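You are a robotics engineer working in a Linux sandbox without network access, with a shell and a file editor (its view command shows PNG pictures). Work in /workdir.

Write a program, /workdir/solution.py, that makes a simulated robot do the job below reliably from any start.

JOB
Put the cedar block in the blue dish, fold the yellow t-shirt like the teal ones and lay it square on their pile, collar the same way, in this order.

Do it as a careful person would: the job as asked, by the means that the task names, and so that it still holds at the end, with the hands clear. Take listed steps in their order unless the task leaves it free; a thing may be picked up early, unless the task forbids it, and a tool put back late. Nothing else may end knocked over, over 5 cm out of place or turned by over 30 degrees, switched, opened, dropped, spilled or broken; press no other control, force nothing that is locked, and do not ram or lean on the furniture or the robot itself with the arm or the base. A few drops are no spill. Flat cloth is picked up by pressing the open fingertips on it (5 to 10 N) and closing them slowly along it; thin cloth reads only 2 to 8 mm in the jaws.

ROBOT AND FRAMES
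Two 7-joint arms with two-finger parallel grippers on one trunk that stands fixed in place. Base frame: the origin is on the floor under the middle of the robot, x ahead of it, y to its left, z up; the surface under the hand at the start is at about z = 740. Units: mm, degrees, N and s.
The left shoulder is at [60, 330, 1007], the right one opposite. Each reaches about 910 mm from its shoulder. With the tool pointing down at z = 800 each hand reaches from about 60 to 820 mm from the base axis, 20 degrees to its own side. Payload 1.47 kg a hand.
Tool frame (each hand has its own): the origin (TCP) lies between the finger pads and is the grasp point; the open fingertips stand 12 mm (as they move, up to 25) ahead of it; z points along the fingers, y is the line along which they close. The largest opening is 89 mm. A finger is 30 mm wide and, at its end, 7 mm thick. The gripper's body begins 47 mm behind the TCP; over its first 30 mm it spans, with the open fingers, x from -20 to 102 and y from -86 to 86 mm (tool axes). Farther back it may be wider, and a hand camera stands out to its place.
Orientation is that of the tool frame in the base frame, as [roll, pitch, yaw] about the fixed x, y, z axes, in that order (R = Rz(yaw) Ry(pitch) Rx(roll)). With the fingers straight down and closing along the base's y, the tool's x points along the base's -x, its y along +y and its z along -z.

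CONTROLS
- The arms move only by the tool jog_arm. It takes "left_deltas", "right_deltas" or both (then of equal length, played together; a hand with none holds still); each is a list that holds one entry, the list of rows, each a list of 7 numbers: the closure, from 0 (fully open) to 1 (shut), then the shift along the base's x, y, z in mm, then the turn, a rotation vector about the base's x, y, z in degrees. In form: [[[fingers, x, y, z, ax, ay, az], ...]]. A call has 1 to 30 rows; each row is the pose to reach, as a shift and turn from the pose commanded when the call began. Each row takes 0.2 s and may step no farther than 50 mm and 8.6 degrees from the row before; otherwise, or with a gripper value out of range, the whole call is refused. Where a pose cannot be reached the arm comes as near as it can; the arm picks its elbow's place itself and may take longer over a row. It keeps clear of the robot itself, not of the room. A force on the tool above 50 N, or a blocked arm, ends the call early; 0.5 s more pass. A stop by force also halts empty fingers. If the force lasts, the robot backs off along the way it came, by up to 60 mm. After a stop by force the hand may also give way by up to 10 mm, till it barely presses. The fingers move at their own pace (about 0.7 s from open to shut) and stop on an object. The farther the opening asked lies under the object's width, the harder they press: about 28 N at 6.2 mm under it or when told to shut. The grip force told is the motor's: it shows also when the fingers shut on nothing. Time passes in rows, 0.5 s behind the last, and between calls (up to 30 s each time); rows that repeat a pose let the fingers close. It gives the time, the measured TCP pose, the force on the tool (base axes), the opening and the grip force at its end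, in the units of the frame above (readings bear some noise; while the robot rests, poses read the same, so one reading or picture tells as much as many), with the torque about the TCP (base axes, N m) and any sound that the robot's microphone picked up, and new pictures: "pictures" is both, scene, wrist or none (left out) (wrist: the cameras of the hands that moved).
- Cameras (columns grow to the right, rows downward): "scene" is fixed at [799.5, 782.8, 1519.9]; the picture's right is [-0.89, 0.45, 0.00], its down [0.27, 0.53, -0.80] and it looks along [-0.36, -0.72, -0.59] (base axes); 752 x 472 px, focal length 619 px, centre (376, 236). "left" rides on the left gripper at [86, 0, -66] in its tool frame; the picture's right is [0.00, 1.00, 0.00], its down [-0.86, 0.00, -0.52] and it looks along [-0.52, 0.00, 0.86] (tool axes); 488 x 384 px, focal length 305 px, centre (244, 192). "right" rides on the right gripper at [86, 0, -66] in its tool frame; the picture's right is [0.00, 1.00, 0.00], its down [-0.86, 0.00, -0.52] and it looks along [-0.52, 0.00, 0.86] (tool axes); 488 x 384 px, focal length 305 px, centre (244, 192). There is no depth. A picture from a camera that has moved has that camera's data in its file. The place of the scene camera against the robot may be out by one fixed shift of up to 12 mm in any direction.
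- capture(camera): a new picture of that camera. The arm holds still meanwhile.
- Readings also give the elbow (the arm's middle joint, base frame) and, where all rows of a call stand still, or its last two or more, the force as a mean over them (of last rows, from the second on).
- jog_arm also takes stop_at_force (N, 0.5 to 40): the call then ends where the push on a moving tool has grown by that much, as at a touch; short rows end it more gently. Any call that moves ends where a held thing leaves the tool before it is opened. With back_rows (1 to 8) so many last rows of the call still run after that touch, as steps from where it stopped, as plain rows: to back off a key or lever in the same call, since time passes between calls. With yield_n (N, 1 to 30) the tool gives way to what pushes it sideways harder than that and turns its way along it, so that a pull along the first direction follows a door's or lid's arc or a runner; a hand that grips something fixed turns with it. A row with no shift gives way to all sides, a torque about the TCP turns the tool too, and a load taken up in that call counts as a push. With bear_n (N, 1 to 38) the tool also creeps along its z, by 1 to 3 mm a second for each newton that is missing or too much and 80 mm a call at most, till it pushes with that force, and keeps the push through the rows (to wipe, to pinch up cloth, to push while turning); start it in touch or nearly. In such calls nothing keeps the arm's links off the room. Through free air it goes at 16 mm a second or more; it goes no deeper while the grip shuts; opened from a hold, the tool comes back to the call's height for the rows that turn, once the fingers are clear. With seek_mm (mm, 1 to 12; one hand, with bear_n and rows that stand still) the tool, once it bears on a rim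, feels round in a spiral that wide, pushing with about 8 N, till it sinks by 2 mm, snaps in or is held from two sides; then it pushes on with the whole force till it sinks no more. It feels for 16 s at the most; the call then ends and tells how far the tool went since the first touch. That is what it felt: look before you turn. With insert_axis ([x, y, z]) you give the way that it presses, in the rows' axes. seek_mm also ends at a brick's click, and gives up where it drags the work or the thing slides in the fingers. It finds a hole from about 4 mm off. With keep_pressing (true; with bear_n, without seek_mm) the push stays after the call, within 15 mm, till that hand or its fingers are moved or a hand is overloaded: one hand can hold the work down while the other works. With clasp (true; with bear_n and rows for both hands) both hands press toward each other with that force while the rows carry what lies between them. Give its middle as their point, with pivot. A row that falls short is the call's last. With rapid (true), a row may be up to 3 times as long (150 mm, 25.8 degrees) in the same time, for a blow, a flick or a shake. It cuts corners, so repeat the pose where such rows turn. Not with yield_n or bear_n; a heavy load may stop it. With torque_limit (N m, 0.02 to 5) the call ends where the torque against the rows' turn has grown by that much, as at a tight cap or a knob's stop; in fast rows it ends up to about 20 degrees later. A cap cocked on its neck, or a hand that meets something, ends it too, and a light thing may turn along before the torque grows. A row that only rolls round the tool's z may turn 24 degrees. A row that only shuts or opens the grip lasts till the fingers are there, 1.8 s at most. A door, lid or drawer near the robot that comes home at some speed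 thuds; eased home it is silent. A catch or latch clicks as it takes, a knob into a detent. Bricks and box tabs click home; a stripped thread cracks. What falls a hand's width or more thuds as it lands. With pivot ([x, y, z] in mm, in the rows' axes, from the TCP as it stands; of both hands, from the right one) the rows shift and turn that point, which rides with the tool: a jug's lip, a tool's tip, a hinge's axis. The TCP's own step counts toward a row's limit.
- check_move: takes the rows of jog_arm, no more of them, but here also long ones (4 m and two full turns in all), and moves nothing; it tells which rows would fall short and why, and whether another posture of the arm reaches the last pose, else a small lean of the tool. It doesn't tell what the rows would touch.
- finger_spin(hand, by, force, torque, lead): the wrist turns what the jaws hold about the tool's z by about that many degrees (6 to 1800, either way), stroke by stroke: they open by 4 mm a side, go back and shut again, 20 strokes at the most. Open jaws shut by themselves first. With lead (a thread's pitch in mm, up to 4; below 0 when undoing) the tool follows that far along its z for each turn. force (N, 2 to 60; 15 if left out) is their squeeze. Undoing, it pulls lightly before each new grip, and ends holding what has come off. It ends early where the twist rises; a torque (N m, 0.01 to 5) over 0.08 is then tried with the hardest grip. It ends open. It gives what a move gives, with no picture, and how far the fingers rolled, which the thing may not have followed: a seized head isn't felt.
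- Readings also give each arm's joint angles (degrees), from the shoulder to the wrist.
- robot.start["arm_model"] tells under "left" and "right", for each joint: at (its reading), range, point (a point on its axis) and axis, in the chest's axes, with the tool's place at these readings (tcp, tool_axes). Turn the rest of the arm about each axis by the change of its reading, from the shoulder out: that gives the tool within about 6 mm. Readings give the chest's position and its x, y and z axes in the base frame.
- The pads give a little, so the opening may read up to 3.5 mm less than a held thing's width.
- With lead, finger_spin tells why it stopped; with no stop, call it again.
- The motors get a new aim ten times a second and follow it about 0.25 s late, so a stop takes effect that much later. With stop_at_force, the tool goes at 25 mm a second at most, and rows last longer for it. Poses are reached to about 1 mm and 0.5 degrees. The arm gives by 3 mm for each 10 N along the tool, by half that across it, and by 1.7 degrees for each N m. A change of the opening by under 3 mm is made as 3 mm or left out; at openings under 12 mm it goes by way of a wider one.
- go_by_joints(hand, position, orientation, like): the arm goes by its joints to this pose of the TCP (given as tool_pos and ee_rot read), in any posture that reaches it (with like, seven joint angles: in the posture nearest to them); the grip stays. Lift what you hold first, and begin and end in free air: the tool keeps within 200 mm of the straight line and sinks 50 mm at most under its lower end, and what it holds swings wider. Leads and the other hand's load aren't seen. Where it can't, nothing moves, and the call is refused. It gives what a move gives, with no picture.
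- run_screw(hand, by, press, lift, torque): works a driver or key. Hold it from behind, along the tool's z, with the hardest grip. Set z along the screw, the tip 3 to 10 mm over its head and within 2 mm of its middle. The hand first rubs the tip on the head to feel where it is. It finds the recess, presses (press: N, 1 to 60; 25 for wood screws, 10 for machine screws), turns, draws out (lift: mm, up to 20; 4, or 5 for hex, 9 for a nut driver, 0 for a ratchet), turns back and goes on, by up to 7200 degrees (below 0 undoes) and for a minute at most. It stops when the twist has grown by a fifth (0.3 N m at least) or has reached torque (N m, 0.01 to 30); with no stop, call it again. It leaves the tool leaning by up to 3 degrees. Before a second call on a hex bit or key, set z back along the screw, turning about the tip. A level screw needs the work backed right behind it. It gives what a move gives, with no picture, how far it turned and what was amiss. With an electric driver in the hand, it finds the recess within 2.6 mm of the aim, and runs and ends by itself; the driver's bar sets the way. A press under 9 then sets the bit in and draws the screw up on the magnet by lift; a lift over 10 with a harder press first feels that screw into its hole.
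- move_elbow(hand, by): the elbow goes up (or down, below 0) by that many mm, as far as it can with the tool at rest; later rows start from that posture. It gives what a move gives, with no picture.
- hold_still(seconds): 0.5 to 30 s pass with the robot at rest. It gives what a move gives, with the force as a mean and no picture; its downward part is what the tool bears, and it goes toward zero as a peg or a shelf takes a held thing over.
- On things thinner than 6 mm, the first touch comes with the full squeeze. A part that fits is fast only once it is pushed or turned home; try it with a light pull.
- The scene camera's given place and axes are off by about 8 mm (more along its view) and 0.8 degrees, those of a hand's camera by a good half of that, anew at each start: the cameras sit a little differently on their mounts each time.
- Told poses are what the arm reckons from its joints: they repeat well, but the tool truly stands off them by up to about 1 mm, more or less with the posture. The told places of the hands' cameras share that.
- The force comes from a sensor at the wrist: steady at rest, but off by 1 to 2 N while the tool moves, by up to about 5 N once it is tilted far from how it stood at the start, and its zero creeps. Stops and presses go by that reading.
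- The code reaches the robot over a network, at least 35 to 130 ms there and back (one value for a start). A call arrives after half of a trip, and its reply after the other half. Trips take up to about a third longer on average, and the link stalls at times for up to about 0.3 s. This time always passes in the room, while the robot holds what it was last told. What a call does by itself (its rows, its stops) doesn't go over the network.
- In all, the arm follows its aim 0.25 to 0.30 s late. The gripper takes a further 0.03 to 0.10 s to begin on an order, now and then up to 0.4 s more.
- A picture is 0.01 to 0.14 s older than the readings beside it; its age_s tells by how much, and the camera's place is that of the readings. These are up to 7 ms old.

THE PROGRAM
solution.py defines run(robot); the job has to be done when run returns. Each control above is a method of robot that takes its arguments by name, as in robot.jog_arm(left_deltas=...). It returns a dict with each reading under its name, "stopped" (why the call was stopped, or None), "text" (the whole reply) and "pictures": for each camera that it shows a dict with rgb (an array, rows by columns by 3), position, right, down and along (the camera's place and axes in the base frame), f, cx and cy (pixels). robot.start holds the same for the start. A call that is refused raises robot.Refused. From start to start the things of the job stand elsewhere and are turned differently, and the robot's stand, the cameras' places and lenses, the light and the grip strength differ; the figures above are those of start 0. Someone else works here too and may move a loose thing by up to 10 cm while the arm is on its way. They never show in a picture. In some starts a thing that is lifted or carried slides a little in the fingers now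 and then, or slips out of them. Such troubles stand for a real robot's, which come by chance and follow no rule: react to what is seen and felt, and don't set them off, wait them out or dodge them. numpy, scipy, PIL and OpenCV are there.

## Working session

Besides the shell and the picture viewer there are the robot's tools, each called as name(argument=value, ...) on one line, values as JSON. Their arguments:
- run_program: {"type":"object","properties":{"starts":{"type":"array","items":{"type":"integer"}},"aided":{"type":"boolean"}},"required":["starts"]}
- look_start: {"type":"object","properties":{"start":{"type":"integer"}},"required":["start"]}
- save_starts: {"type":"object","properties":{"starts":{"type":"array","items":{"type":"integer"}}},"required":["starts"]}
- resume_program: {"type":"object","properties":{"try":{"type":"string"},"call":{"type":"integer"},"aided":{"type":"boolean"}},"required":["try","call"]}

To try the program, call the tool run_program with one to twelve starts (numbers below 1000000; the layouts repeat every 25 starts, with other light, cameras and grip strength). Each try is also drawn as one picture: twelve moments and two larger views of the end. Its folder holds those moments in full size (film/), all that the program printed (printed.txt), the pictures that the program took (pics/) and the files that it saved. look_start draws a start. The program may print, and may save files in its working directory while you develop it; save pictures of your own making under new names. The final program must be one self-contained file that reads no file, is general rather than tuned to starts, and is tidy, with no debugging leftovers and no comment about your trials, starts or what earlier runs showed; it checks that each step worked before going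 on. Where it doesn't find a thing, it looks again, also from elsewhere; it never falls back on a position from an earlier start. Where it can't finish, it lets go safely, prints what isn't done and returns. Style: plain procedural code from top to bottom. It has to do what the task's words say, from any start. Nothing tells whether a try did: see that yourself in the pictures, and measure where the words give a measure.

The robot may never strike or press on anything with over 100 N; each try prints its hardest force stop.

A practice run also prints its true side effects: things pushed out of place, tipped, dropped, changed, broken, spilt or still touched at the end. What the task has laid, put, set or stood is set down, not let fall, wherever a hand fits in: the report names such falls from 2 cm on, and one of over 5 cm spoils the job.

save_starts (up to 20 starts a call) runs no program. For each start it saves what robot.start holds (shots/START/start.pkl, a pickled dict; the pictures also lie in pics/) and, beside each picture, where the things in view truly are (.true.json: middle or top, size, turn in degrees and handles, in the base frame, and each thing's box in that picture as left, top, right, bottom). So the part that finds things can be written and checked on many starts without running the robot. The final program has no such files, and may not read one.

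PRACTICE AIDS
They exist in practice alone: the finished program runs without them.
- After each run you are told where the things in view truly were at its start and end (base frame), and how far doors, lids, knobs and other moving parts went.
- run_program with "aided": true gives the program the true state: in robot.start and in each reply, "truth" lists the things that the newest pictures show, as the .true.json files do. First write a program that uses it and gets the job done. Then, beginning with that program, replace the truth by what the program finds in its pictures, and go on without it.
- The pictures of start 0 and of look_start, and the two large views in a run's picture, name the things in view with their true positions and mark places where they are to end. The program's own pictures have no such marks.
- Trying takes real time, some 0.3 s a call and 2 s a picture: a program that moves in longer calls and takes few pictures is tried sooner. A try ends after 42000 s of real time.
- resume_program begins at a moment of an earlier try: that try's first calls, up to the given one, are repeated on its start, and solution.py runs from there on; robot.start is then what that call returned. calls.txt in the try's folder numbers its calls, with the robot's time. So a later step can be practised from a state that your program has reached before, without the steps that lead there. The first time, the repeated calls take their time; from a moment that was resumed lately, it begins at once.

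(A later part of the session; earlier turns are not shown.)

```bash
cd /workdir; ls; ls dev sim tmp | head -100; cat dev/mv.py; cat dev/e5.py
```

```text
dev
pics
runs
shots
sim
solution.py
start0
tmp
dev:
e1.py
e2.py
e3.py
e4.py
e5.py
lib0.py
lib1.py
lib2.py
mock.py
mv.py

sim:
cloth.py
jit.py
t1.py
t2.py
t3.py
world.py

tmp:
a.png
a1.png
a2.png
a3.png
a4.png
b.png
col.py
crops.py
grid.py
log.txt
m0.png
m1.png
m2.png
mm.py
mont.py
o.png
o1
o2
o3
o4
ortho.py
pics.pkl
s1.png
s1_raw.png
s2.png
s2_raw.png
s3.png
s3_raw.png
import numpy as np
import cv2
from scipy import ndimage as ndi
from scipy.spatial.transform import Rotation as Rot

HANDS = ("left", "right")
SHOULDER = {"left": np.array([60.0, 330, 1007]), "right": np.array([60.0, -330, 1007])}
REACH = 636
TABLE = 740.0
now = {}

def unit(a):
    a = np.radians(a); return np.array([np.cos(a), np.sin(a)])
def azimuth(v): return float(np.degrees(np.arctan2(v[1], v[0])))
def wrap(a, period=360): return (a + period / 2) % period - period / 2
def note(reply):
    for h in HANDS:
        if h + "_tool_pos" in reply:
            now[h] = (np.array(reply[h + "_tool_pos"], float), Rot.from_euler("xyz", reply[h + "_ee_rot"], degrees=True))
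    return reply
def begin(robot):
    now.update(robot=robot, gap={h: robot.start[h + "_grip_width"] if robot.start[h + "_grip_width"] > 24 else 0 for h in HANDS}, yaw={h: 0 for h in HANDS}); note(robot.start)
def lean(deg, towards):
    u = unit(towards); return Rot.from_rotvec(np.radians(deg) * np.array([u[1], -u[0], 0]))
def down(yaw): return Rot.from_euler("xyz", [180, 0, yaw], degrees=True)
def stretch_of(h, p, z):
    d = p - 247 * z - SHOULDER[h]; along = (d * z).sum(-1)
    return np.hypot(along, np.sqrt(np.maximum((d * d).sum(-1) - along ** 2, 0)) - 76)
def reaching(h, p, R):
    out = azimuth(p - SHOULDER[h]); a = np.arange(0, 100, 1.0)
    turns = Rot.from_rotvec(np.outer(a, lean(1, out).as_rotvec())); s = stretch_of(h, p, turns.apply(R.apply([0, 0, 1])))
    return turns[int(np.argmax(s < REACH) if (s < REACH).any() else np.argmin(s))] * R
def play(paths, pictures="none", **kw):
    n = max(len(p) for p in paths.values()); base = {h: now[h] for h in paths}
    for i in range(0, n, 30):
        args = {}
        for h, p in paths.items():
            part = (p + p[-1:] * (n - len(p)))[i:i + 30]
            args[h + "_deltas"] = [[[float(1 - g / 89), *map(float, q - base[h][0]), *map(float, (r * base[h][1].inv()).as_rotvec(degrees=True))] for q, r, g in part]]
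            base[h] = part[-1][:2]; now["gap"][h] = part[-1][2]
        reply = note(now["robot"].jog_arm(pictures=pictures if i + 30 >= n else "none", **args, **kw))
        if reply["stopped"]: break
    return reply
def move(ways, step=48, **kw):
    """ways: hand -> list of (pos, rot, gap)"""
    paths = {h: [] for h in ways}; at = {h: (*now[h], now["gap"][h]) for h in ways}
    for k in range(max(map(len, ways.values()))):
        goal = {h: [a if b is None else b for a, b in zip(at[h], w[min(k, len(w) - 1)])] for h, w in ways.items()}
        turn = {h: (goal[h][1] * at[h][1].inv()).as_rotvec() for h in ways}
        n = int(np.ceil(max(1, *[max(np.linalg.norm(goal[h][0] - at[h][0]) / step, np.degrees(np.linalg.norm(turn[h])) / 8.4) for h in ways])))
        for h in ways:
            paths[h] += [(at[h][0] + t * (goal[h][0] - at[h][0]), Rot.from_rotvec(t * turn[h]) * at[h][1], at[h][2] + t * (goal[h][2] - at[h][2])) for t in np.arange(1, n + 1) / n]
        at = goal
    return play(paths, **kw)
def tip(w): return 25 - 13 * (w / 89) ** 2
def pinch_pose(h, xy, closing, z=TABLE):
    p = np.array([*xy, z + 20]); out = azimuth(p - SHOULDER[h])
    yaw, tilt = np.meshgrid(out + np.arange(-90, 91, 3.), np.arange(0, 56, 2.)); s = np.sin(np.radians(tilt))
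    ok = stretch_of(h, p, np.stack([s * np.cos(np.radians(yaw)), s * np.sin(np.radians(yaw)), -np.cos(np.radians(tilt))], -1)) < REACH
    cost = np.where(ok, abs(wrap(yaw + 90 - closing, 180)) + tilt + .05 * abs(yaw - out), 1e9); i = np.argmin(cost)
    return yaw.flat[i], tilt.flat[i], cost.flat[i]
def pinch(goals, z=TABLE):
    ways = {}
    for h, (xy, closing, gap) in goals.items():
        yaw, tilt, cost = pinch_pose(h, xy, closing, z); now["yaw"][h] = yaw; R = lean(tilt, yaw) * down(yaw); a = np.radians(tilt)
        p = np.array([*xy, z + 5]) - R.apply([-12 * (tilt > 0), 0, tip(gap)])
        ways[h] = [(p + [0, 0, 110], reaching(h, p + [0, 0, 110], R), gap), (p + [0, 0, 20], R, gap), (p, R, gap)]
    move(ways)
    r = play({h: [(*now[h], now["gap"][h] * f) for f in (1, .75, .5, .25, 0, 0)] for h in goals}, bear_n=6)
    return {h: r[h + "_grip_width"] for h in goals}
def carry(stops, **kw):
    """stops: list of hand -> (fingertip place, rot)"""
    ways = {h: [] for h in stops[0]}
    for st in stops:
        for h, (q, R) in st.items():
            R = reaching(h, np.array(q, float) + [0, 0, 15], R); ways[h].append((np.array(q, float) - R.apply([0, 0, 24]), R, None))
    return move(ways, **kw)
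def let_go(hands, gap=45, away=(0, 0, 70)):
    move({h: [(None, None, gap), (None, None, gap), (now[h][0] + away, None, gap)] for h in hands})
import pickle
CAM = np.array([[0, 1, 0], [-0.857, 0, -0.515], [-0.515, 0, 0.857]]).T
def view(cam, tilt, yaw=0):
    R = lean(31 + tilt, yaw) * down(yaw)
    return np.array(cam, float) - R.apply([86, 0, -66]), R
def run(robot):
    begin(robot); pics = []
    for h, y in (("left", 400), ("right", -620)):
        p, R = view([340, y, 1380], 12)
        r = note(robot.go_by_joints(hand=h, position=p.tolist(), orientation=R.as_euler("xyz", degrees=True).tolist(), like=[0, -50, 0, 110, 0, 70, 0]))
        pics.append((robot.capture(camera=h)["pictures"][h], None))
    print(r["left_joint angles"], r["right_joint angles"])
    for ys in ((130, -330),):
        r = move({h: [(*view([340, y, 1380], 12), 89)] * 2 for h, y in zip(HANDS, ys)}, pictures="wrist")
        pics += [(r["pictures"][h], r.get("truth")) for h in HANDS]
    print(r["left_joint angles"], r["right_joint angles"], r["time_s"])
    pickle.dump(pics, open("pics.pkl", "wb"))
```

```bash
cd /workdir; cat sim/world.py; cat sim/t3.py
```

```text
import pickle, sys, numpy as np, cv2
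from scipy.spatial.transform import Rotation as Rot
from cloth import Cloth
HANDS = ("left", "right")
FRONT = [360,365,360,310,315,255,320,280,290,370,320,405,255,220,320,375,345,415,255,265,315,405,260,420,325]
PILE = [(253,7,-76),(190,9,-91),(205,203,-57),(281,59,-114),(262,-240,-57),(222,155,-112),(268,209,-90),(302,-143,-64),(268,-3,-94),(175,83,-95),(241,83,-112),(192,81,-82),(321,-327,-114),(280,148,-114),(201,40,-107),(234,30,-59),(352,-143,-67),(300,-98,-91),(260,57,-119),(205,34,-77),(312,75,-90),(196,172,-95),(290,22,-66),(245,-45,-97),(210,58,-113)]
DISH = [(119,289,170),(224,219,-167),(200,470,170),(209,282,176),(223,18,-157),(170,377,169),(259,479,-153),(131,169,-176),(220,228,159),(278,281,-177),(195,319,-169),(112,384,174),(136,-80,153),(113,418,-144),(109,268,161),(273,270,161),(113,-20,-179),(200,170,170),(316,307,178),(230,269,167),(118,311,176),(200,440,170),(229,251,168),(200,220,170),(211,294,172)]
HEAP = [(624,-431),(627,-432),(630,-214),(700,-471),(674,-701),(591,-368),(688,-166),(621,-540),(696,-486),(635,-459),(729,-373),(826,-330),(565,-755),(539,-323),(592,-444),(628,-376),(673,-662),(797,-485),(633,-347),(665,-436),(676,-392),(770,-311),(549,-436),(814,-493),(678,-480)]
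CAM = np.array([[0, 1, 0], [-0.857, 0, -0.515], [-0.515, 0, 0.857]]).T
def tip(w): return 25 - 13 * (w / 89) ** 2
def rodr(a, t):
    K = np.array([[0, -a[2], a[1]], [a[2], 0, -a[0]], [-a[1], a[0], 0]]); return np.eye(3) + np.sin(t) * K + (1 - np.cos(t)) * K @ K
class Arm:
    def __init__(s, m):
        s.m = m; s.at = np.radians(m["at"]); s.lim = np.radians(m["range"]); s.pt = np.array(m["point"]) + [0, 0, 1007]
        s.ax = np.array(m["axis"]); s.ax /= np.linalg.norm(s.ax, axis=1)[:, None]; s.tcp = np.array(m["tcp"]) + [0, 0, 1007]; s.R0 = np.array(m["tool_axes"]).T; s.q = s.at.copy()
    def fk(s, q):
        R, t = np.eye(3), np.zeros(3); P, A = [], []
        for k in range(7):
            p, a = R @ s.pt[k] + t, R @ s.ax[k]; P.append(p); A.append(a); M = rodr(a, q[k] - s.at[k]); R, t = M @ R, M @ (t - p) + p
        return R @ s.tcp + t, R @ s.R0, np.array(P), np.array(A)
    def ik(s, p, R, q, n=40):
        q = q.copy(); R = R.as_matrix()
        for it in range(n):
            x, M, P, A = s.fk(q); e = np.r_[p - x, 250 * cv2.Rodrigues(R @ M.T)[0].ravel()]
            if it and np.linalg.norm(e) < .3: break
            J = np.vstack([np.cross(A, x - P).T, 250 * A.T]); room = np.minimum(q - s.lim[:, 0], s.lim[:, 1] - q)
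            w = np.clip(room / .3, .02, 1); J = J * w; e *= min(1, 80 / np.linalg.norm(e))
            inv = J.T @ np.linalg.inv(J @ J.T + 30 * np.eye(6)); z = (it < 3) * (-.05 * q * [0, 0, 1, 0, 1, 0, 0] - .3 * np.sign(q - s.lim.mean(1)) * np.clip(.5 - room, 0, 1))
            q = np.clip(q + w * (inv @ e + z - inv @ (J @ z)), s.lim[:, 0], s.lim[:, 1])
        return q, np.linalg.norm(e)
def tex():
    im = np.zeros((480, 540, 3), "u1"); im[:] = 186, 146, 60; back = im.copy(); o = np.array([270, 0])
    for t in (im, back):
        for sg in (1, -1):
            for ln in ([(155, 52), (146, 110), (150, 165), (170, 200)], [(240, 142), (201, 205)], [(0, 452), (170, 452)], [(66, 5), (45, 45 if t is im else 25), (0, 58 if t is im else 28)]):
                cv2.polylines(t, [np.int32(np.array(ln) * [sg, 1] + o)], False, (150, 115, 45), 2)
    cv2.circle(im, (270, 132), 21, (215, 205, 175), -1); im[160:176, 218:322] = 70, 95, 105; im[176:194, 218:322] = 215, 205, 175
    return im, back
class Refused(Exception): pass
class Robot:
    Refused = Refused
    def __init__(s, k, seed=0, verbose=True, **kw):
        s.rng = np.random.default_rng(seed + 100 * k); s.k = k = k % 25; s.F = F = FRONT[k]; s.c = Cloth(**kw); s.verbose = verbose
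        st = pickle.load(open(f"/workdir/shots/{k}/start.pkl", "rb")); s.arm = {h: Arm(st["arm_model"][h]) for h in HANDS}; s.scene = st["pictures"]["scene"]
        px, py, pa = PILE[k]; dx, dy, da = DISH[k]
        s.box = dict(table=((F + 287, py - 250, 720), 0, (575, 1400, 40), 3), pile=((F + px, py, 751), pa + 90, (244, 215, 60), 8), shorts=((F + 200, py - s.rng.uniform(745, 800), 738), 0, (317, 278, 36), 4),
                     wall=((F + 625, 0, 1000), 0, (100, 3000, 2000), 3), dish=((F + dx, dy, 740), da, (130, 100, 36), 4), stand=((45, 0, 715), 0, (220, 900, 50), 3))
        s.block = [np.array([F + px + 5., py + 2, 791]), pa + 10.]; s.block_in = None
        s.c.boxes(list(s.box.values())); s.tex = tex(); s.t = 0; s.active = 0; s.calls = 0; s.quiet = 1; s.film = []; s.warned = []
        s.cmd = {h: (np.array(st[h + "_tool_pos"]), Rot.from_euler("xyz", st[h + "_ee_rot"], degrees=True)) for h in HANDS}
        s.mid = dict(s.cmd); s.aim = dict(s.cmd); s.pose = dict(s.cmd); s.w = {h: 88.7 for h in HANDS}; s.wcmd = dict(s.w); s.att = {h: None for h in HANDS}
        s.force = {h: np.zeros(3) for h in HANDS}; s.press = {h: 0 for h in HANDS}; s.layers = 99; s.slip = 0; s.miss = 0
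        s.camerr = {h: (s.rng.normal(0, 2.5, 3), Rot.from_rotvec(s.rng.normal(0, .005, 3))) for h in HANDS}; s.model = st["arm_model"]
        s.c.flat(np.array([F + 40, py - 370, 744.]))
    def begin(s): s.start = s.reply(None, ["scene", "left", "right"]); s.start["arm_model"] = s.model; return s
    KEEP = "t active calls cmd mid aim pose w wcmd att block block_in box camerr".split()
    def save(s, f): pickle.dump(({k: getattr(s, k) for k in s.KEEP}, s.c.x.copy(), {h: a.q for h, a in s.arm.items()}), open(f, "wb"))
    def load(s, f):
        d, x, q = pickle.load(open(f, "rb")); s.__dict__.update(d); s.c.x[:] = x; s.c.v[:] = 0; s.c.ref = None; s.c.boxes(list(s.box.values()))
        for h in q: s.arm[h].q = q[h]
        return s
    def warn(s, m):
        if m.split(":")[0] not in s.warned[-3:]:
            s.warned.append(m.split(":")[0]); print(f"   !! t={s.t:.1f} {m}", flush=True)
    def ground(s, P):
        z = np.zeros(len(P))
        for n, (c, yaw, size, r) in s.box.items():
            l = (P[:, :2] - c[:2]) @ Rot.from_euler("z", yaw, degrees=True).as_matrix()[:2, :2]
            top = c[2] + size[2] / 2 if n != "dish" else np.where((abs(l) < [56, 41]).all(1), 744, 758)
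            z = np.where((abs(l) < np.array(size[:2]) / 2).all(1), np.maximum(z, top), z)
        return z
    def under(s, p):
        c = s.c; t = c.x[c.tri]; a, b, r = t[:, 1, :2] - t[:, 0, :2], t[:, 2, :2] - t[:, 0, :2], p[:2] - t[:, 0, :2]
        den = a[:, 0] * b[:, 1] - a[:, 1] * b[:, 0] + 1e-9; u, v = (r[:, 0] * b[:, 1] - r[:, 1] * b[:, 0]) / den, (a[:, 0] * r[:, 1] - a[:, 1] * r[:, 0]) / den
        i = np.nonzero((u >= 0) & (v >= 0) & (u + v <= 1))[0]; w = np.column_stack([1 - u[i] - v[i], u[i], v[i]]); P = (t[i] * w[..., None]).sum(1); o = np.argsort(-P[:, 2])
        return c.tri[i[o]], w[o], P[o]
    def grasp(s, h):
        p, R = s.pose[h]; w = s.w[h]; rows = []; loc = R.inv().apply(s.c.x - p)
        if s.rng.random() < s.miss: return None
        if s.press[h] > 1:
            ys = np.linspace(-w / 2 - 3, w / 2 + 3, 9); most = 0
            for xt in (-11, 0, 11):
                cov = [y for y in ys if len(s.under(p + R.apply([xt, y, tip(w)]))[0])]
                if len(cov) < 3: continue
                q = p + R.apply([xt, np.mean(cov), tip(w)]); T, W, P = s.under(q); m = min((P[:, 2] < q[2] + 45).sum(), s.layers); most = max(most, m)
                for l in range(len(T) - m, len(T)): rows.append((T[l], W[l], R.inv().apply(P[l] - p), np.array([xt, 0, 24 - np.ptp(cov) * .3 - (len(T) - l) * 3.6]), 1))
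            if not rows: return None
            width = 4 * most
        else:
            i = np.nonzero((abs(loc[:, 0]) < 19) & (abs(loc[:, 1]) < w / 2 + 2) & (loc[:, 2] > -20) & (loc[:, 2] < 26))[0]
            if not len(i): return None
            width = 3 + .7 * len(i); rank = np.argsort(np.argsort(loc[i, 1])) / len(i) - .5
            rows = [([j] * 3, [1, 0, 0], loc[j], np.array([loc[j, 0], r * width * 2, loc[j, 2]]), 2) for j, r in zip(i, rank)]
        a = dict(zip("T W a b kind".split(), map(np.array, zip(*rows)))); a.update(w0=w, width=min(width, 25), shut=False, last=None)
        if s.verbose: print(f"   .. t={s.t:.1f} {h} takes", sorted({tuple(np.int_(np.round((s.c.uv[t] * ww[:, None]).sum(0) / 20) * 20).tolist()) for t, ww, k in zip(a["T"], a["W"], a["kind"]) if k})[:8], "w", round(width, 1))
        return a
    def tick(s, dt=.02):
        c = s.c; A = c.A; m = 0; part = {}
        for h in HANDS:
            for src, dst in ((s.cmd, s.mid), (s.mid, s.aim)):
                k = dt / .11; dst[h] = (dst[h][0] + k * (src[h][0] - dst[h][0]), Rot.from_rotvec(k * (src[h][1] * dst[h][1].inv()).as_rotvec()) * dst[h][1])
            p, R = s.aim[h]; w = s.w[h]
            tips = p + R.apply([[x, y * (w / 2 + 3), tip(w)] for x in (-13, 13) for y in (-1, 1)]); pen = max(0, (s.ground(tips) + 1.5 - tips[:, 2]).max())
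            if s.block_in == h: b = p + R.apply(s.block_at); pen = max(pen, s.ground(b[None])[0] + 10 - b[2])
            if pen > 12: s.warn(f"{h} presses hard: {pen / .3:.0f} N at {p.round()}")
            s.pose[h] = (p + [0, 0, min(pen, 30)], R); s.press[h] = pen / .3; p = s.pose[h][0]
            if s.wcmd[h] < w - .5 and s.att[h] is None and w > 15 and not s.block_in:
                if np.linalg.norm(p - s.block[0]) < 25: s.block_in = h; s.block_at = R.inv().apply(s.block[0] - p); s.block_yaw = s.block[1] - R.as_euler("xyz", degrees=True)[2]
                elif s.press[h] > 1 or s.wcmd[h] < 5: s.att[h] = s.grasp(h)
            if s.block_in == h:
                s.block = [p + R.apply(s.block_at), s.block_yaw + R.as_euler("xyz", degrees=True)[2]]
                if s.wcmd[h] > 42: s.block_in = None; s.block[0][2] = s.ground(s.block[0][None])[0] + 10
            a = s.att[h]; floor = 38 if s.block_in == h else a["width"] if a else 0
            s.w[h] = w = max(floor, w + np.clip(s.wcmd[h] - w, -127 * dt, 127 * dt))
            if a and (a["shut"] and s.wcmd[h] > a["width"] + 3 and (s.press[h] < .5 or w > a["w0"] - 1 or a["kind"][0] == 2) or not a["shut"] and s.wcmd[h] > a["w0"] + 1): s.att[h] = a = None
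            if a and a["shut"] and s.press[h] < .5 and s.rng.random() < s.slip * dt: s.att[h] = a = None; s.lost = True; s.warn(h + " SLIP")
            if a:
                f = np.clip((a["w0"] - w) / (a["w0"] - a["width"]), 0, 1); a["shut"] |= f > .99
                use = (a["kind"] != 0) | (f < .35 and not a["shut"]); ff = np.where(a["kind"] == 0, min(1, 2 * f), f)[:, None]
                goal = p + R.apply(a["a"] + ff ** [1, 1, .6] * (a["b"] - a["a"])); last = goal if a["last"] is None else a["last"]; a["last"] = goal; n = use.sum(); part[h] = slice(m, m + n)
                A["AI"][4 * m:4 * (m + n)] = np.column_stack([a["T"], a["T"][:, 0]])[use].ravel(); A["AW"][m:m + n, :3] = a["W"][use]; A["AT"][m:m + n, :3] = last[use]; A["AV"][m:m + n, :3] = (goal - last)[use] * c.dt / dt; m += n
        A["N"][7] = m; A["AF"][:] = 0; s.t += dt
        if m or s.quiet < .3:
            c.step(round(dt / c.dt)); s.active += dt; s.quiet = s.quiet + dt if not m and np.percentile(abs(c.v), 99.5) < 6 else 0
        for h in HANDS:
            f = A["AF"][part[h], :3].sum(0) * 8e-5 * 1e-3 / c.dt / dt * 2 if h in part else np.zeros(3)
            s.force[h] = .7 * s.force[h] + .3 * (f + [0, 0, s.press[h]])
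        if s.film is not None and m and round(s.t / dt) % 25 == 0: s.film.append((s.t, c.x.astype("f4")))
    def bodies(s, h):
        p, R = s.pose[h]; P = s.arm[h].fk(s.arm[h].q)[2]
        pts = [(p + R.apply(l), r) for l, r in (((0, 0, 5), 18), ((0, -55, -62), 28), ((0, 55, -62), 28), ((86, 0, -70), 25), ((0, 0, -110), 45), ((0, 0, -170), 45), ((0, 0, -240), 50))]
        return pts + [(P[4] + (P[3] - P[4]) * t, 50) for t in (0, .3, .6, 1)]
    def clearance(s):
        B = {h: s.bodies(h) for h in HANDS}; gap = min(np.linalg.norm(a - b) - ra - rb for a, ra in B["left"] for b, rb in B["right"])
        if gap < 15: s.warn(f"hands close: {gap:.0f}")
        for h in HANDS:
            for i, (p, r) in enumerate(B[h][1:]):
                if p[0] + r > s.F + 565: s.warn(f"{h} near wall: part {i + 1}")
                elif p[2] - r < s.ground(p + np.array([[0, 0, 0], [r * .7, 0, 0], [-r * .7, 0, 0], [0, r * .7, 0], [0, -r * .7, 0]])).clip(0, 781).max() + 3: s.warn(f"{h} body low: part {i + 1} {p.round()}")
    def wait(s, t):
        for i in range(round(t / .02)): s.tick()
    def rows(s, kw):
        D = {h: np.array(kw[h + "_deltas"][0], float) for h in HANDS if kw.get(h + "_deltas")}
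        if len({len(d) for d in D.values()}) != 1: raise Refused("lengths")
        return D
    def check_move(s, **kw): raise NotImplementedError
    def jog_arm(s, pictures="none", bear_n=None, stop_at_force=None, rapid=False, **kw):
        D = s.rows(kw); k = 3 if rapid else 1; s.lost = False
        for h, d in D.items():
            e = np.vstack([np.zeros(7), d]); r = Rot.from_rotvec(e[:, 4:], degrees=True)
            if len(d) > 30 or np.linalg.norm(np.diff(e[:, 1:4], axis=0), axis=1).max() > 50.001 * k or np.degrees((r[1:] * r[:-1].inv()).magnitude()).max() > 8.601 * k or d[:, 0].min() < 0 or d[:, 0].max() > 1: raise Refused("row too long")
        base = dict(s.cmd); stopped = None; creep = {h: np.zeros(3) for h in D}; f0 = dict(s.press)
        if bear_n:
            for i in range(200):
                todo = [h for h in D if s.press[h] < bear_n - 1]
                if not todo: break
                for h in todo: creep[h] += s.cmd[h][1].apply([0, 0, .35]); s.cmd[h] = (base[h][0] + creep[h], base[h][1])
                s.tick()
        for i in range(len(next(iter(D.values())))):
            goal = {h: (base[h][0] + d[i, 1:4], Rot.from_rotvec(d[i, 4:], degrees=True) * base[h][1]) for h, d in D.items()}; short = False; n = 10
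            for h in D:
                q, err = s.arm[h].ik(*goal[h], s.arm[h].q); n = max(n, int(np.degrees(abs(q - s.arm[h].q).max()) / 90 / .02)); s.arm[h].q = q
                if err > 3:
                    x, M = s.arm[h].fk(q)[:2]; s.warn(f"{h} falls short: {err:.0f} at {goal[h][0].round()} q {np.degrees(q).round()}"); goal[h] = (x, Rot.from_matrix(M)); short = True
                if stop_at_force: n = max(n, int(np.linalg.norm(goal[h][0] - s.cmd[h][0]) / .5))
                if abs(88.7 * (1 - D[h][i, 0]) - s.wcmd[h]) > 1 and np.linalg.norm(goal[h][0] + creep[h] - s.cmd[h][0]) < .1: n = max(n, int(abs(88.7 * (1 - D[h][i, 0]) - s.w[h]) / 2.54) + 8)
                s.wcmd[h] = 88.7 * (1 - D[h][i, 0])
            a = {h: (s.cmd[h][0] - creep[h], s.cmd[h][1]) for h in D}
            for j in range(1, n + 1):
                for h in D:
                    if bear_n: creep[h] += s.cmd[h][1].apply([0, 0, np.clip((bear_n - s.press[h]) * .04, -.5, .35)])
                    s.cmd[h] = (a[h][0] + creep[h] + (goal[h][0] - a[h][0]) * j / n, Rot.from_rotvec(j / n * (goal[h][1] * a[h][1].inv()).as_rotvec()) * a[h][1])
                s.tick()
                if stop_at_force and any(s.press[h] - f0[h] > stop_at_force for h in D): stopped = "force"; s.cmd = dict(s.aim); s.mid = dict(s.aim); break
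            s.clearance()
            if s.lost: stopped = "the held thing left the tool"
            if short or stopped: break
        s.wait(.6)
        return s.reply(stopped, {"none": [], "scene": ["scene"], "wrist": list(D), "both": ["scene", *D]}[pictures])
    def hold_still(s, seconds): s.wait(seconds); return s.reply(None, [])
    def go_by_joints(s, hand, position, orientation, like=None):
        h = hand; R = Rot.from_euler("xyz", orientation, degrees=True); p = np.array(position, float); arm = s.arm[h]
        for t in range(8):
            q, err = arm.ik(p, R, (np.radians(like) if like else arm.q) + (t > 0) * s.rng.normal(0, .4, 7), 100)
            if err < 2: break
        else: raise Refused(f"no posture for {p}")
        q0 = arm.q
        for j in range(1, 131):
            if j % 5 == 0: arm.q = q0 + (q - q0) * j / 130; x, M = arm.fk(arm.q)[:2]; s.cmd[h] = (x, Rot.from_matrix(M)); s.clearance()
            s.tick()
        s.cmd[h] = (p, R); s.wait(.7); return s.reply(None, [])
    def capture(s, camera): s.wait(.1); return dict(pictures={camera: s.picture(camera)}, stopped=None, text="")
    def reply(s, stopped, cams):
        s.calls += 1; r = dict(stopped=stopped, text="", time_s=round(s.t, 1), pictures={c: s.picture(c) for c in cams})
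        for h in HANDS:
            p, R = s.pose[h]; r.update({h + "_tool_pos": p.round(1).tolist(), h + "_ee_rot": R.as_euler("xyz", degrees=True).round(1).tolist(), h + "_grip_width": round(float(s.w[h]), 1), h + "_contact_force": s.force[h].round(1).tolist(), h + "_joint angles": np.degrees(s.arm[h].q).round(1).tolist()})
        return r
    def picture(s, cam):
        if cam == "scene": told = {k: v for k, v in s.scene.items() if k != "rgb"}; return dict(told, rgb=s.render(told, 752, 472))
        p, R = s.pose[cam]; M = R.as_matrix() @ CAM; mk = lambda p, M: dict(position=p, right=M[:, 0], down=M[:, 1], along=M[:, 2], f=305., cx=244., cy=192., age_s=.05)
        e, E = s.camerr[cam]; return dict(mk(p + R.apply([86, 0, -66]), M), rgb=s.render(mk(p + R.apply(e + [86, 0, -66]), (R * E).as_matrix() @ CAM), 488, 384, cam))
    def render(s, c, W, H, own=None):
        M = np.column_stack([c["right"], c["down"], c["along"]]); o = c["position"]
        u, v = np.meshgrid((np.arange(W, dtype="f4") + .5 - c["cx"]) / c["f"], (np.arange(H, dtype="f4") + .5 - c["cy"]) / c["f"]); d = (np.stack([u, v, np.ones_like(u)], -1) @ M.T).astype("f4")
        Z = np.full((H, W), 4000, "f4"); im = np.zeros((H, W, 3), "f4"); im[:] = 62, 36, 24
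        col = dict(table=(150, 148, 140), pile=(50, 95, 88), shorts=(85, 95, 60), wall=(95, 105, 130), dish=(55, 75, 100), stand=(25, 25, 25), block=(165, 100, 72), finger=(16, 16, 17))
        items = [(n, np.array(b[0]), Rot.from_euler("z", b[1], degrees=True), b[2]) for n, b in s.box.items()] + [("block", s.block[0], Rot.from_euler("z", s.block[1], degrees=True), (70, 40, 20))]
        for h in HANDS:
            p, R = s.pose[h]
            for sg in (-1, 1): items.append(("finger", p + R.apply([0, sg * (s.w[h] / 2 + 6), tip(s.w[h]) - 40]), R, (30, 12, 80)))
            if h != own: items += [("finger", p + R.apply([0, 0, -70]), R, (50, 130, 46)), ("table", p + R.apply([0, 0, -190]), R, (80, 80, 200))]
        for n, ctr, R, size in items:
            half = np.array(size, "f4") / 2; cs = (ctr + R.apply(np.array([[a, b, e] for a in (-1, 1) for b in (-1, 1) for e in (-1, 1)]) * half) - o) @ M; sl = np.s_[:, :]
            if cs[:, 2].max() < 0: continue
            if cs[:, 2].min() > 1:
                px = cs[:, :2] / cs[:, 2:] * c["f"] + [c["cx"], c["cy"]]; lo, hi = np.clip(px.min(0), 0, [W, H]).astype(int), np.clip(px.max(0) + 2, 0, [W, H]).astype(int); sl = np.s_[lo[1]:hi[1], lo[0]:hi[0]]
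            ol = R.inv().apply(o - ctr).astype("f4"); dl = d[sl] @ R.as_matrix().astype("f4") + 1e-9; t1, t2 = (-half - ol) / dl, (half - ol) / dl; tn = np.minimum(t1, t2); tf = np.maximum(t1, t2)
            t = np.maximum(np.maximum(tn[..., 0], tn[..., 1]), tn[..., 2]); hit = (t < np.minimum(np.minimum(tf[..., 0], tf[..., 1]), tf[..., 2])) & (t > 0) & (t < Z[sl]); Z[sl][hit] = t[hit]
            k = np.array(col[n], "f4") * np.where(tn[..., 2][hit] == t[hit], 1, .6)[:, None]
            if n == "pile":
                l = ol + dl[hit] * t[hit][:, None]; k[(np.hypot(l[:, 0] + 15, l[:, 1]) < 21) | (abs(l[:, 0] + 80) < 10) & (abs(l[:, 1]) < 55)] = 170, 168, 140
            im[sl][hit] = k
        A = s.c.A; q = (s.c.x - o) @ M; A["SC"][:, :2] = q[:, :2] / np.maximum(q[:, 2:], 1) * c["f"] + [c["cx"], c["cy"]]; A["SC"][:, 2] = q[:, 2]; A["SIZE"][:] = W, H, 0, 0
        zb = A["ZB"].reshape(472, 752)[:H, :W]; zb[:] = Z; s.c.f["normals"](); s.c.f["raster"](); hit = zb < Z
        uv = A["UVB"].reshape(472, 752, 4)[:H, :W][hit]; n = A["NB"].reshape(472, 752, 4)[:H, :W][hit][:, :3]; n /= np.linalg.norm(n, axis=1)[:, None] + 1e-9
        i, j = uv[:, 1].astype(int).clip(0, 479), (uv[:, 0] + 270).astype(int).clip(0, 539); uv[:, 2] = np.sign((n * d[hit]).sum(1)); n *= -uv[:, 2:3]
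        im[hit] = np.where(uv[:, 2:3] > 0, s.tex[0][i, j], s.tex[1][i, j]) * (.55 + .42 * (n @ [-.3, .25, .92]).clip(0, 1))[:, None]
        z = np.minimum(zb, 1200).astype("f4"); im *= 1 - np.clip(z - cv2.GaussianBlur(z, (0, 0), 3), 0, 4)[..., None] * .07
        return np.clip(cv2.GaussianBlur(im, (0, 0), .7) + s.rng.normal(0, 2, im.shape), 0, 255).astype("u1")
    def top(s, at=None, size=(420, 340), f=1.):
        keep = s.pose; s.pose = {h: (np.array([0, 0, 9000.]), Rot.identity()) for h in HANDS}
        at = (s.c.x.min(0) + s.c.x.max(0))[:2] / 2 if at is None else at
        im = s.render(dict(position=np.array([*at, 1640.]), right=np.array([0, -1., 0]), down=np.array([-1., 0, 0]), along=np.array([0, 0, -1.]), f=450. * f, cx=size[0] / 2, cy=size[1] / 2), *size); s.pose = keep
        return im[..., ::-1].copy()
    def side(s, size=(420, 340)):
        o = np.array([-350., s.c.x[:, 1].mean() + 250, 1350]); a = s.c.x.mean(0) - o; a /= np.linalg.norm(a); r = np.cross(a, [0, 0, 1]); r /= np.linalg.norm(r)
        return s.render(dict(position=o, right=r, down=np.cross(a, r), along=a, f=560., cx=size[0] / 2, cy=size[1] / 2), *size)[..., ::-1].copy()
def sheet(ims, cols, f):
    ims = list(ims)
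    while len(ims) % cols: ims.append(ims[0] * 0)
    cv2.imwrite(f, np.vstack([np.hstack(ims[i:i + cols]) for i in range(0, len(ims), cols)]))
import sys, time, os
sys.path.insert(0,'/workdir/sim'); os.chdir('/workdir/tmp')
from world import *
exec(open('/workdir/dev/mv.py').read())
def trial(kw, k=5, gap=40, fold=240, side=1, hem=True):
    rb=Robot(k,verbose=True,**kw); F=rb.F; py=PILE[k][1]; yc=py-350; rb.c.flat(np.array([F+490,yc,744.]),180,1); rb.quiet=0; rb.wait(.5); rb.begin(); begin(rb); ims=[]
    for h,y in (("left",yc+200),("right",yc-200)): note(rb.go_by_joints(h,[400,y,950],[180,0,0],[0,-10,0,110,0,60,0]))
    X=lambda a,d: min([rb.c.x[rb.c.near(s*abs(a),d)][:2] for s in (1,-1)],key=lambda p:-p[1]*np.sign(a))
    def at(x,z,a,t=0): return {h:((x,yc+s*a,z),lean(t,0)*down(0)) for h,s in (("left",1),("right",-1))}
    if hem:
        pinch({"left":((F+23+18,yc+152),0,gap),"right":((F+23+18,yc-152),0,gap)}); L=467-30
        carry([at(F+120,900,152),at(F+420,742+L+30,152),at(F+420,742+L+30,152)]); ims.append(rb.side())
        carry([at(F+440,742+L,152),at(F+20,752,152)],step=40); let_go(HANDS); rb.wait(.5); ims.append(rb.top())
    l,r=X(170,fold),X(-170,fold); u=(l-r)/np.linalg.norm(l-r)
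    pinch({"left":(l-18*u,0,gap),"right":(r+18*u,0,gap)}); a=np.linalg.norm(l-r)/2-18; L=fold-15
    carry([at(F+230,900,a),at(F+290,742+L+30,a),at(F+290,742+L+30,a)]); ims.append(rb.side())
    carry([at(F+290,742+L,a),at(F+50,760,a)],step=40); let_go(HANDS); rb.wait(.5); ims.append(rb.top(f=1.3))
    n,f=X(side*104,fold-25),X(side*104,52); print(n,f)
    move({"left":[([330,yc+250,900],None,None)]})
    pinch({"left":(n,90,gap),"right":(f,90,gap)}); S=np.linalg.norm(f-n)
    pc=np.array(rb.box['pile'][0][:2]); pa=rb.box['pile'][1]; yaw={h:now['yaw'][h] for h in HANDS}
    def on(c,ang,w,z,t=0):
        e=unit(ang); v=unit(ang+90)*side
        return {h:((*(c+e*al+v*w),z),lean(t,ang+90*side)*down(yaw[h]+ang)) for h,al in (("left",-120+22),("right",-120+22+S))}
    c0=n+[98,-side*104]; Z=783
    carry([on(c0,0,90,900),on(c0,0,60,Z+350),on(pc,pa,45,Z+360),on(pc,pa,45,Z+360)]); ims.append(rb.side())
    W=196
    carry([on(pc,pa,45,Z+335),on(pc,pa,-115,Z+W)]+[on(pc,pa,-100+W*np.sin(t),Z+14+(W-14)*np.cos(t)**1.1) for t in np.linspace(.3,1.57,6)],step=40); ims.append(rb.side())
    let_go(HANDS); rb.wait(.5); ims.append(rb.top(pc,f=1.8))
    return ims
ims=[]
for arg in sys.argv[2:]:
    r=eval("trial(%s)"%arg); cv2.putText(r[0],arg,(4,30),0,.5,(255,255,255)); ims+=r
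sheet([cv2.resize(i,None,fx=.66,fy=.66,interpolation=cv2.INTER_AREA) for i in ims],len(r),sys.argv[1])
```

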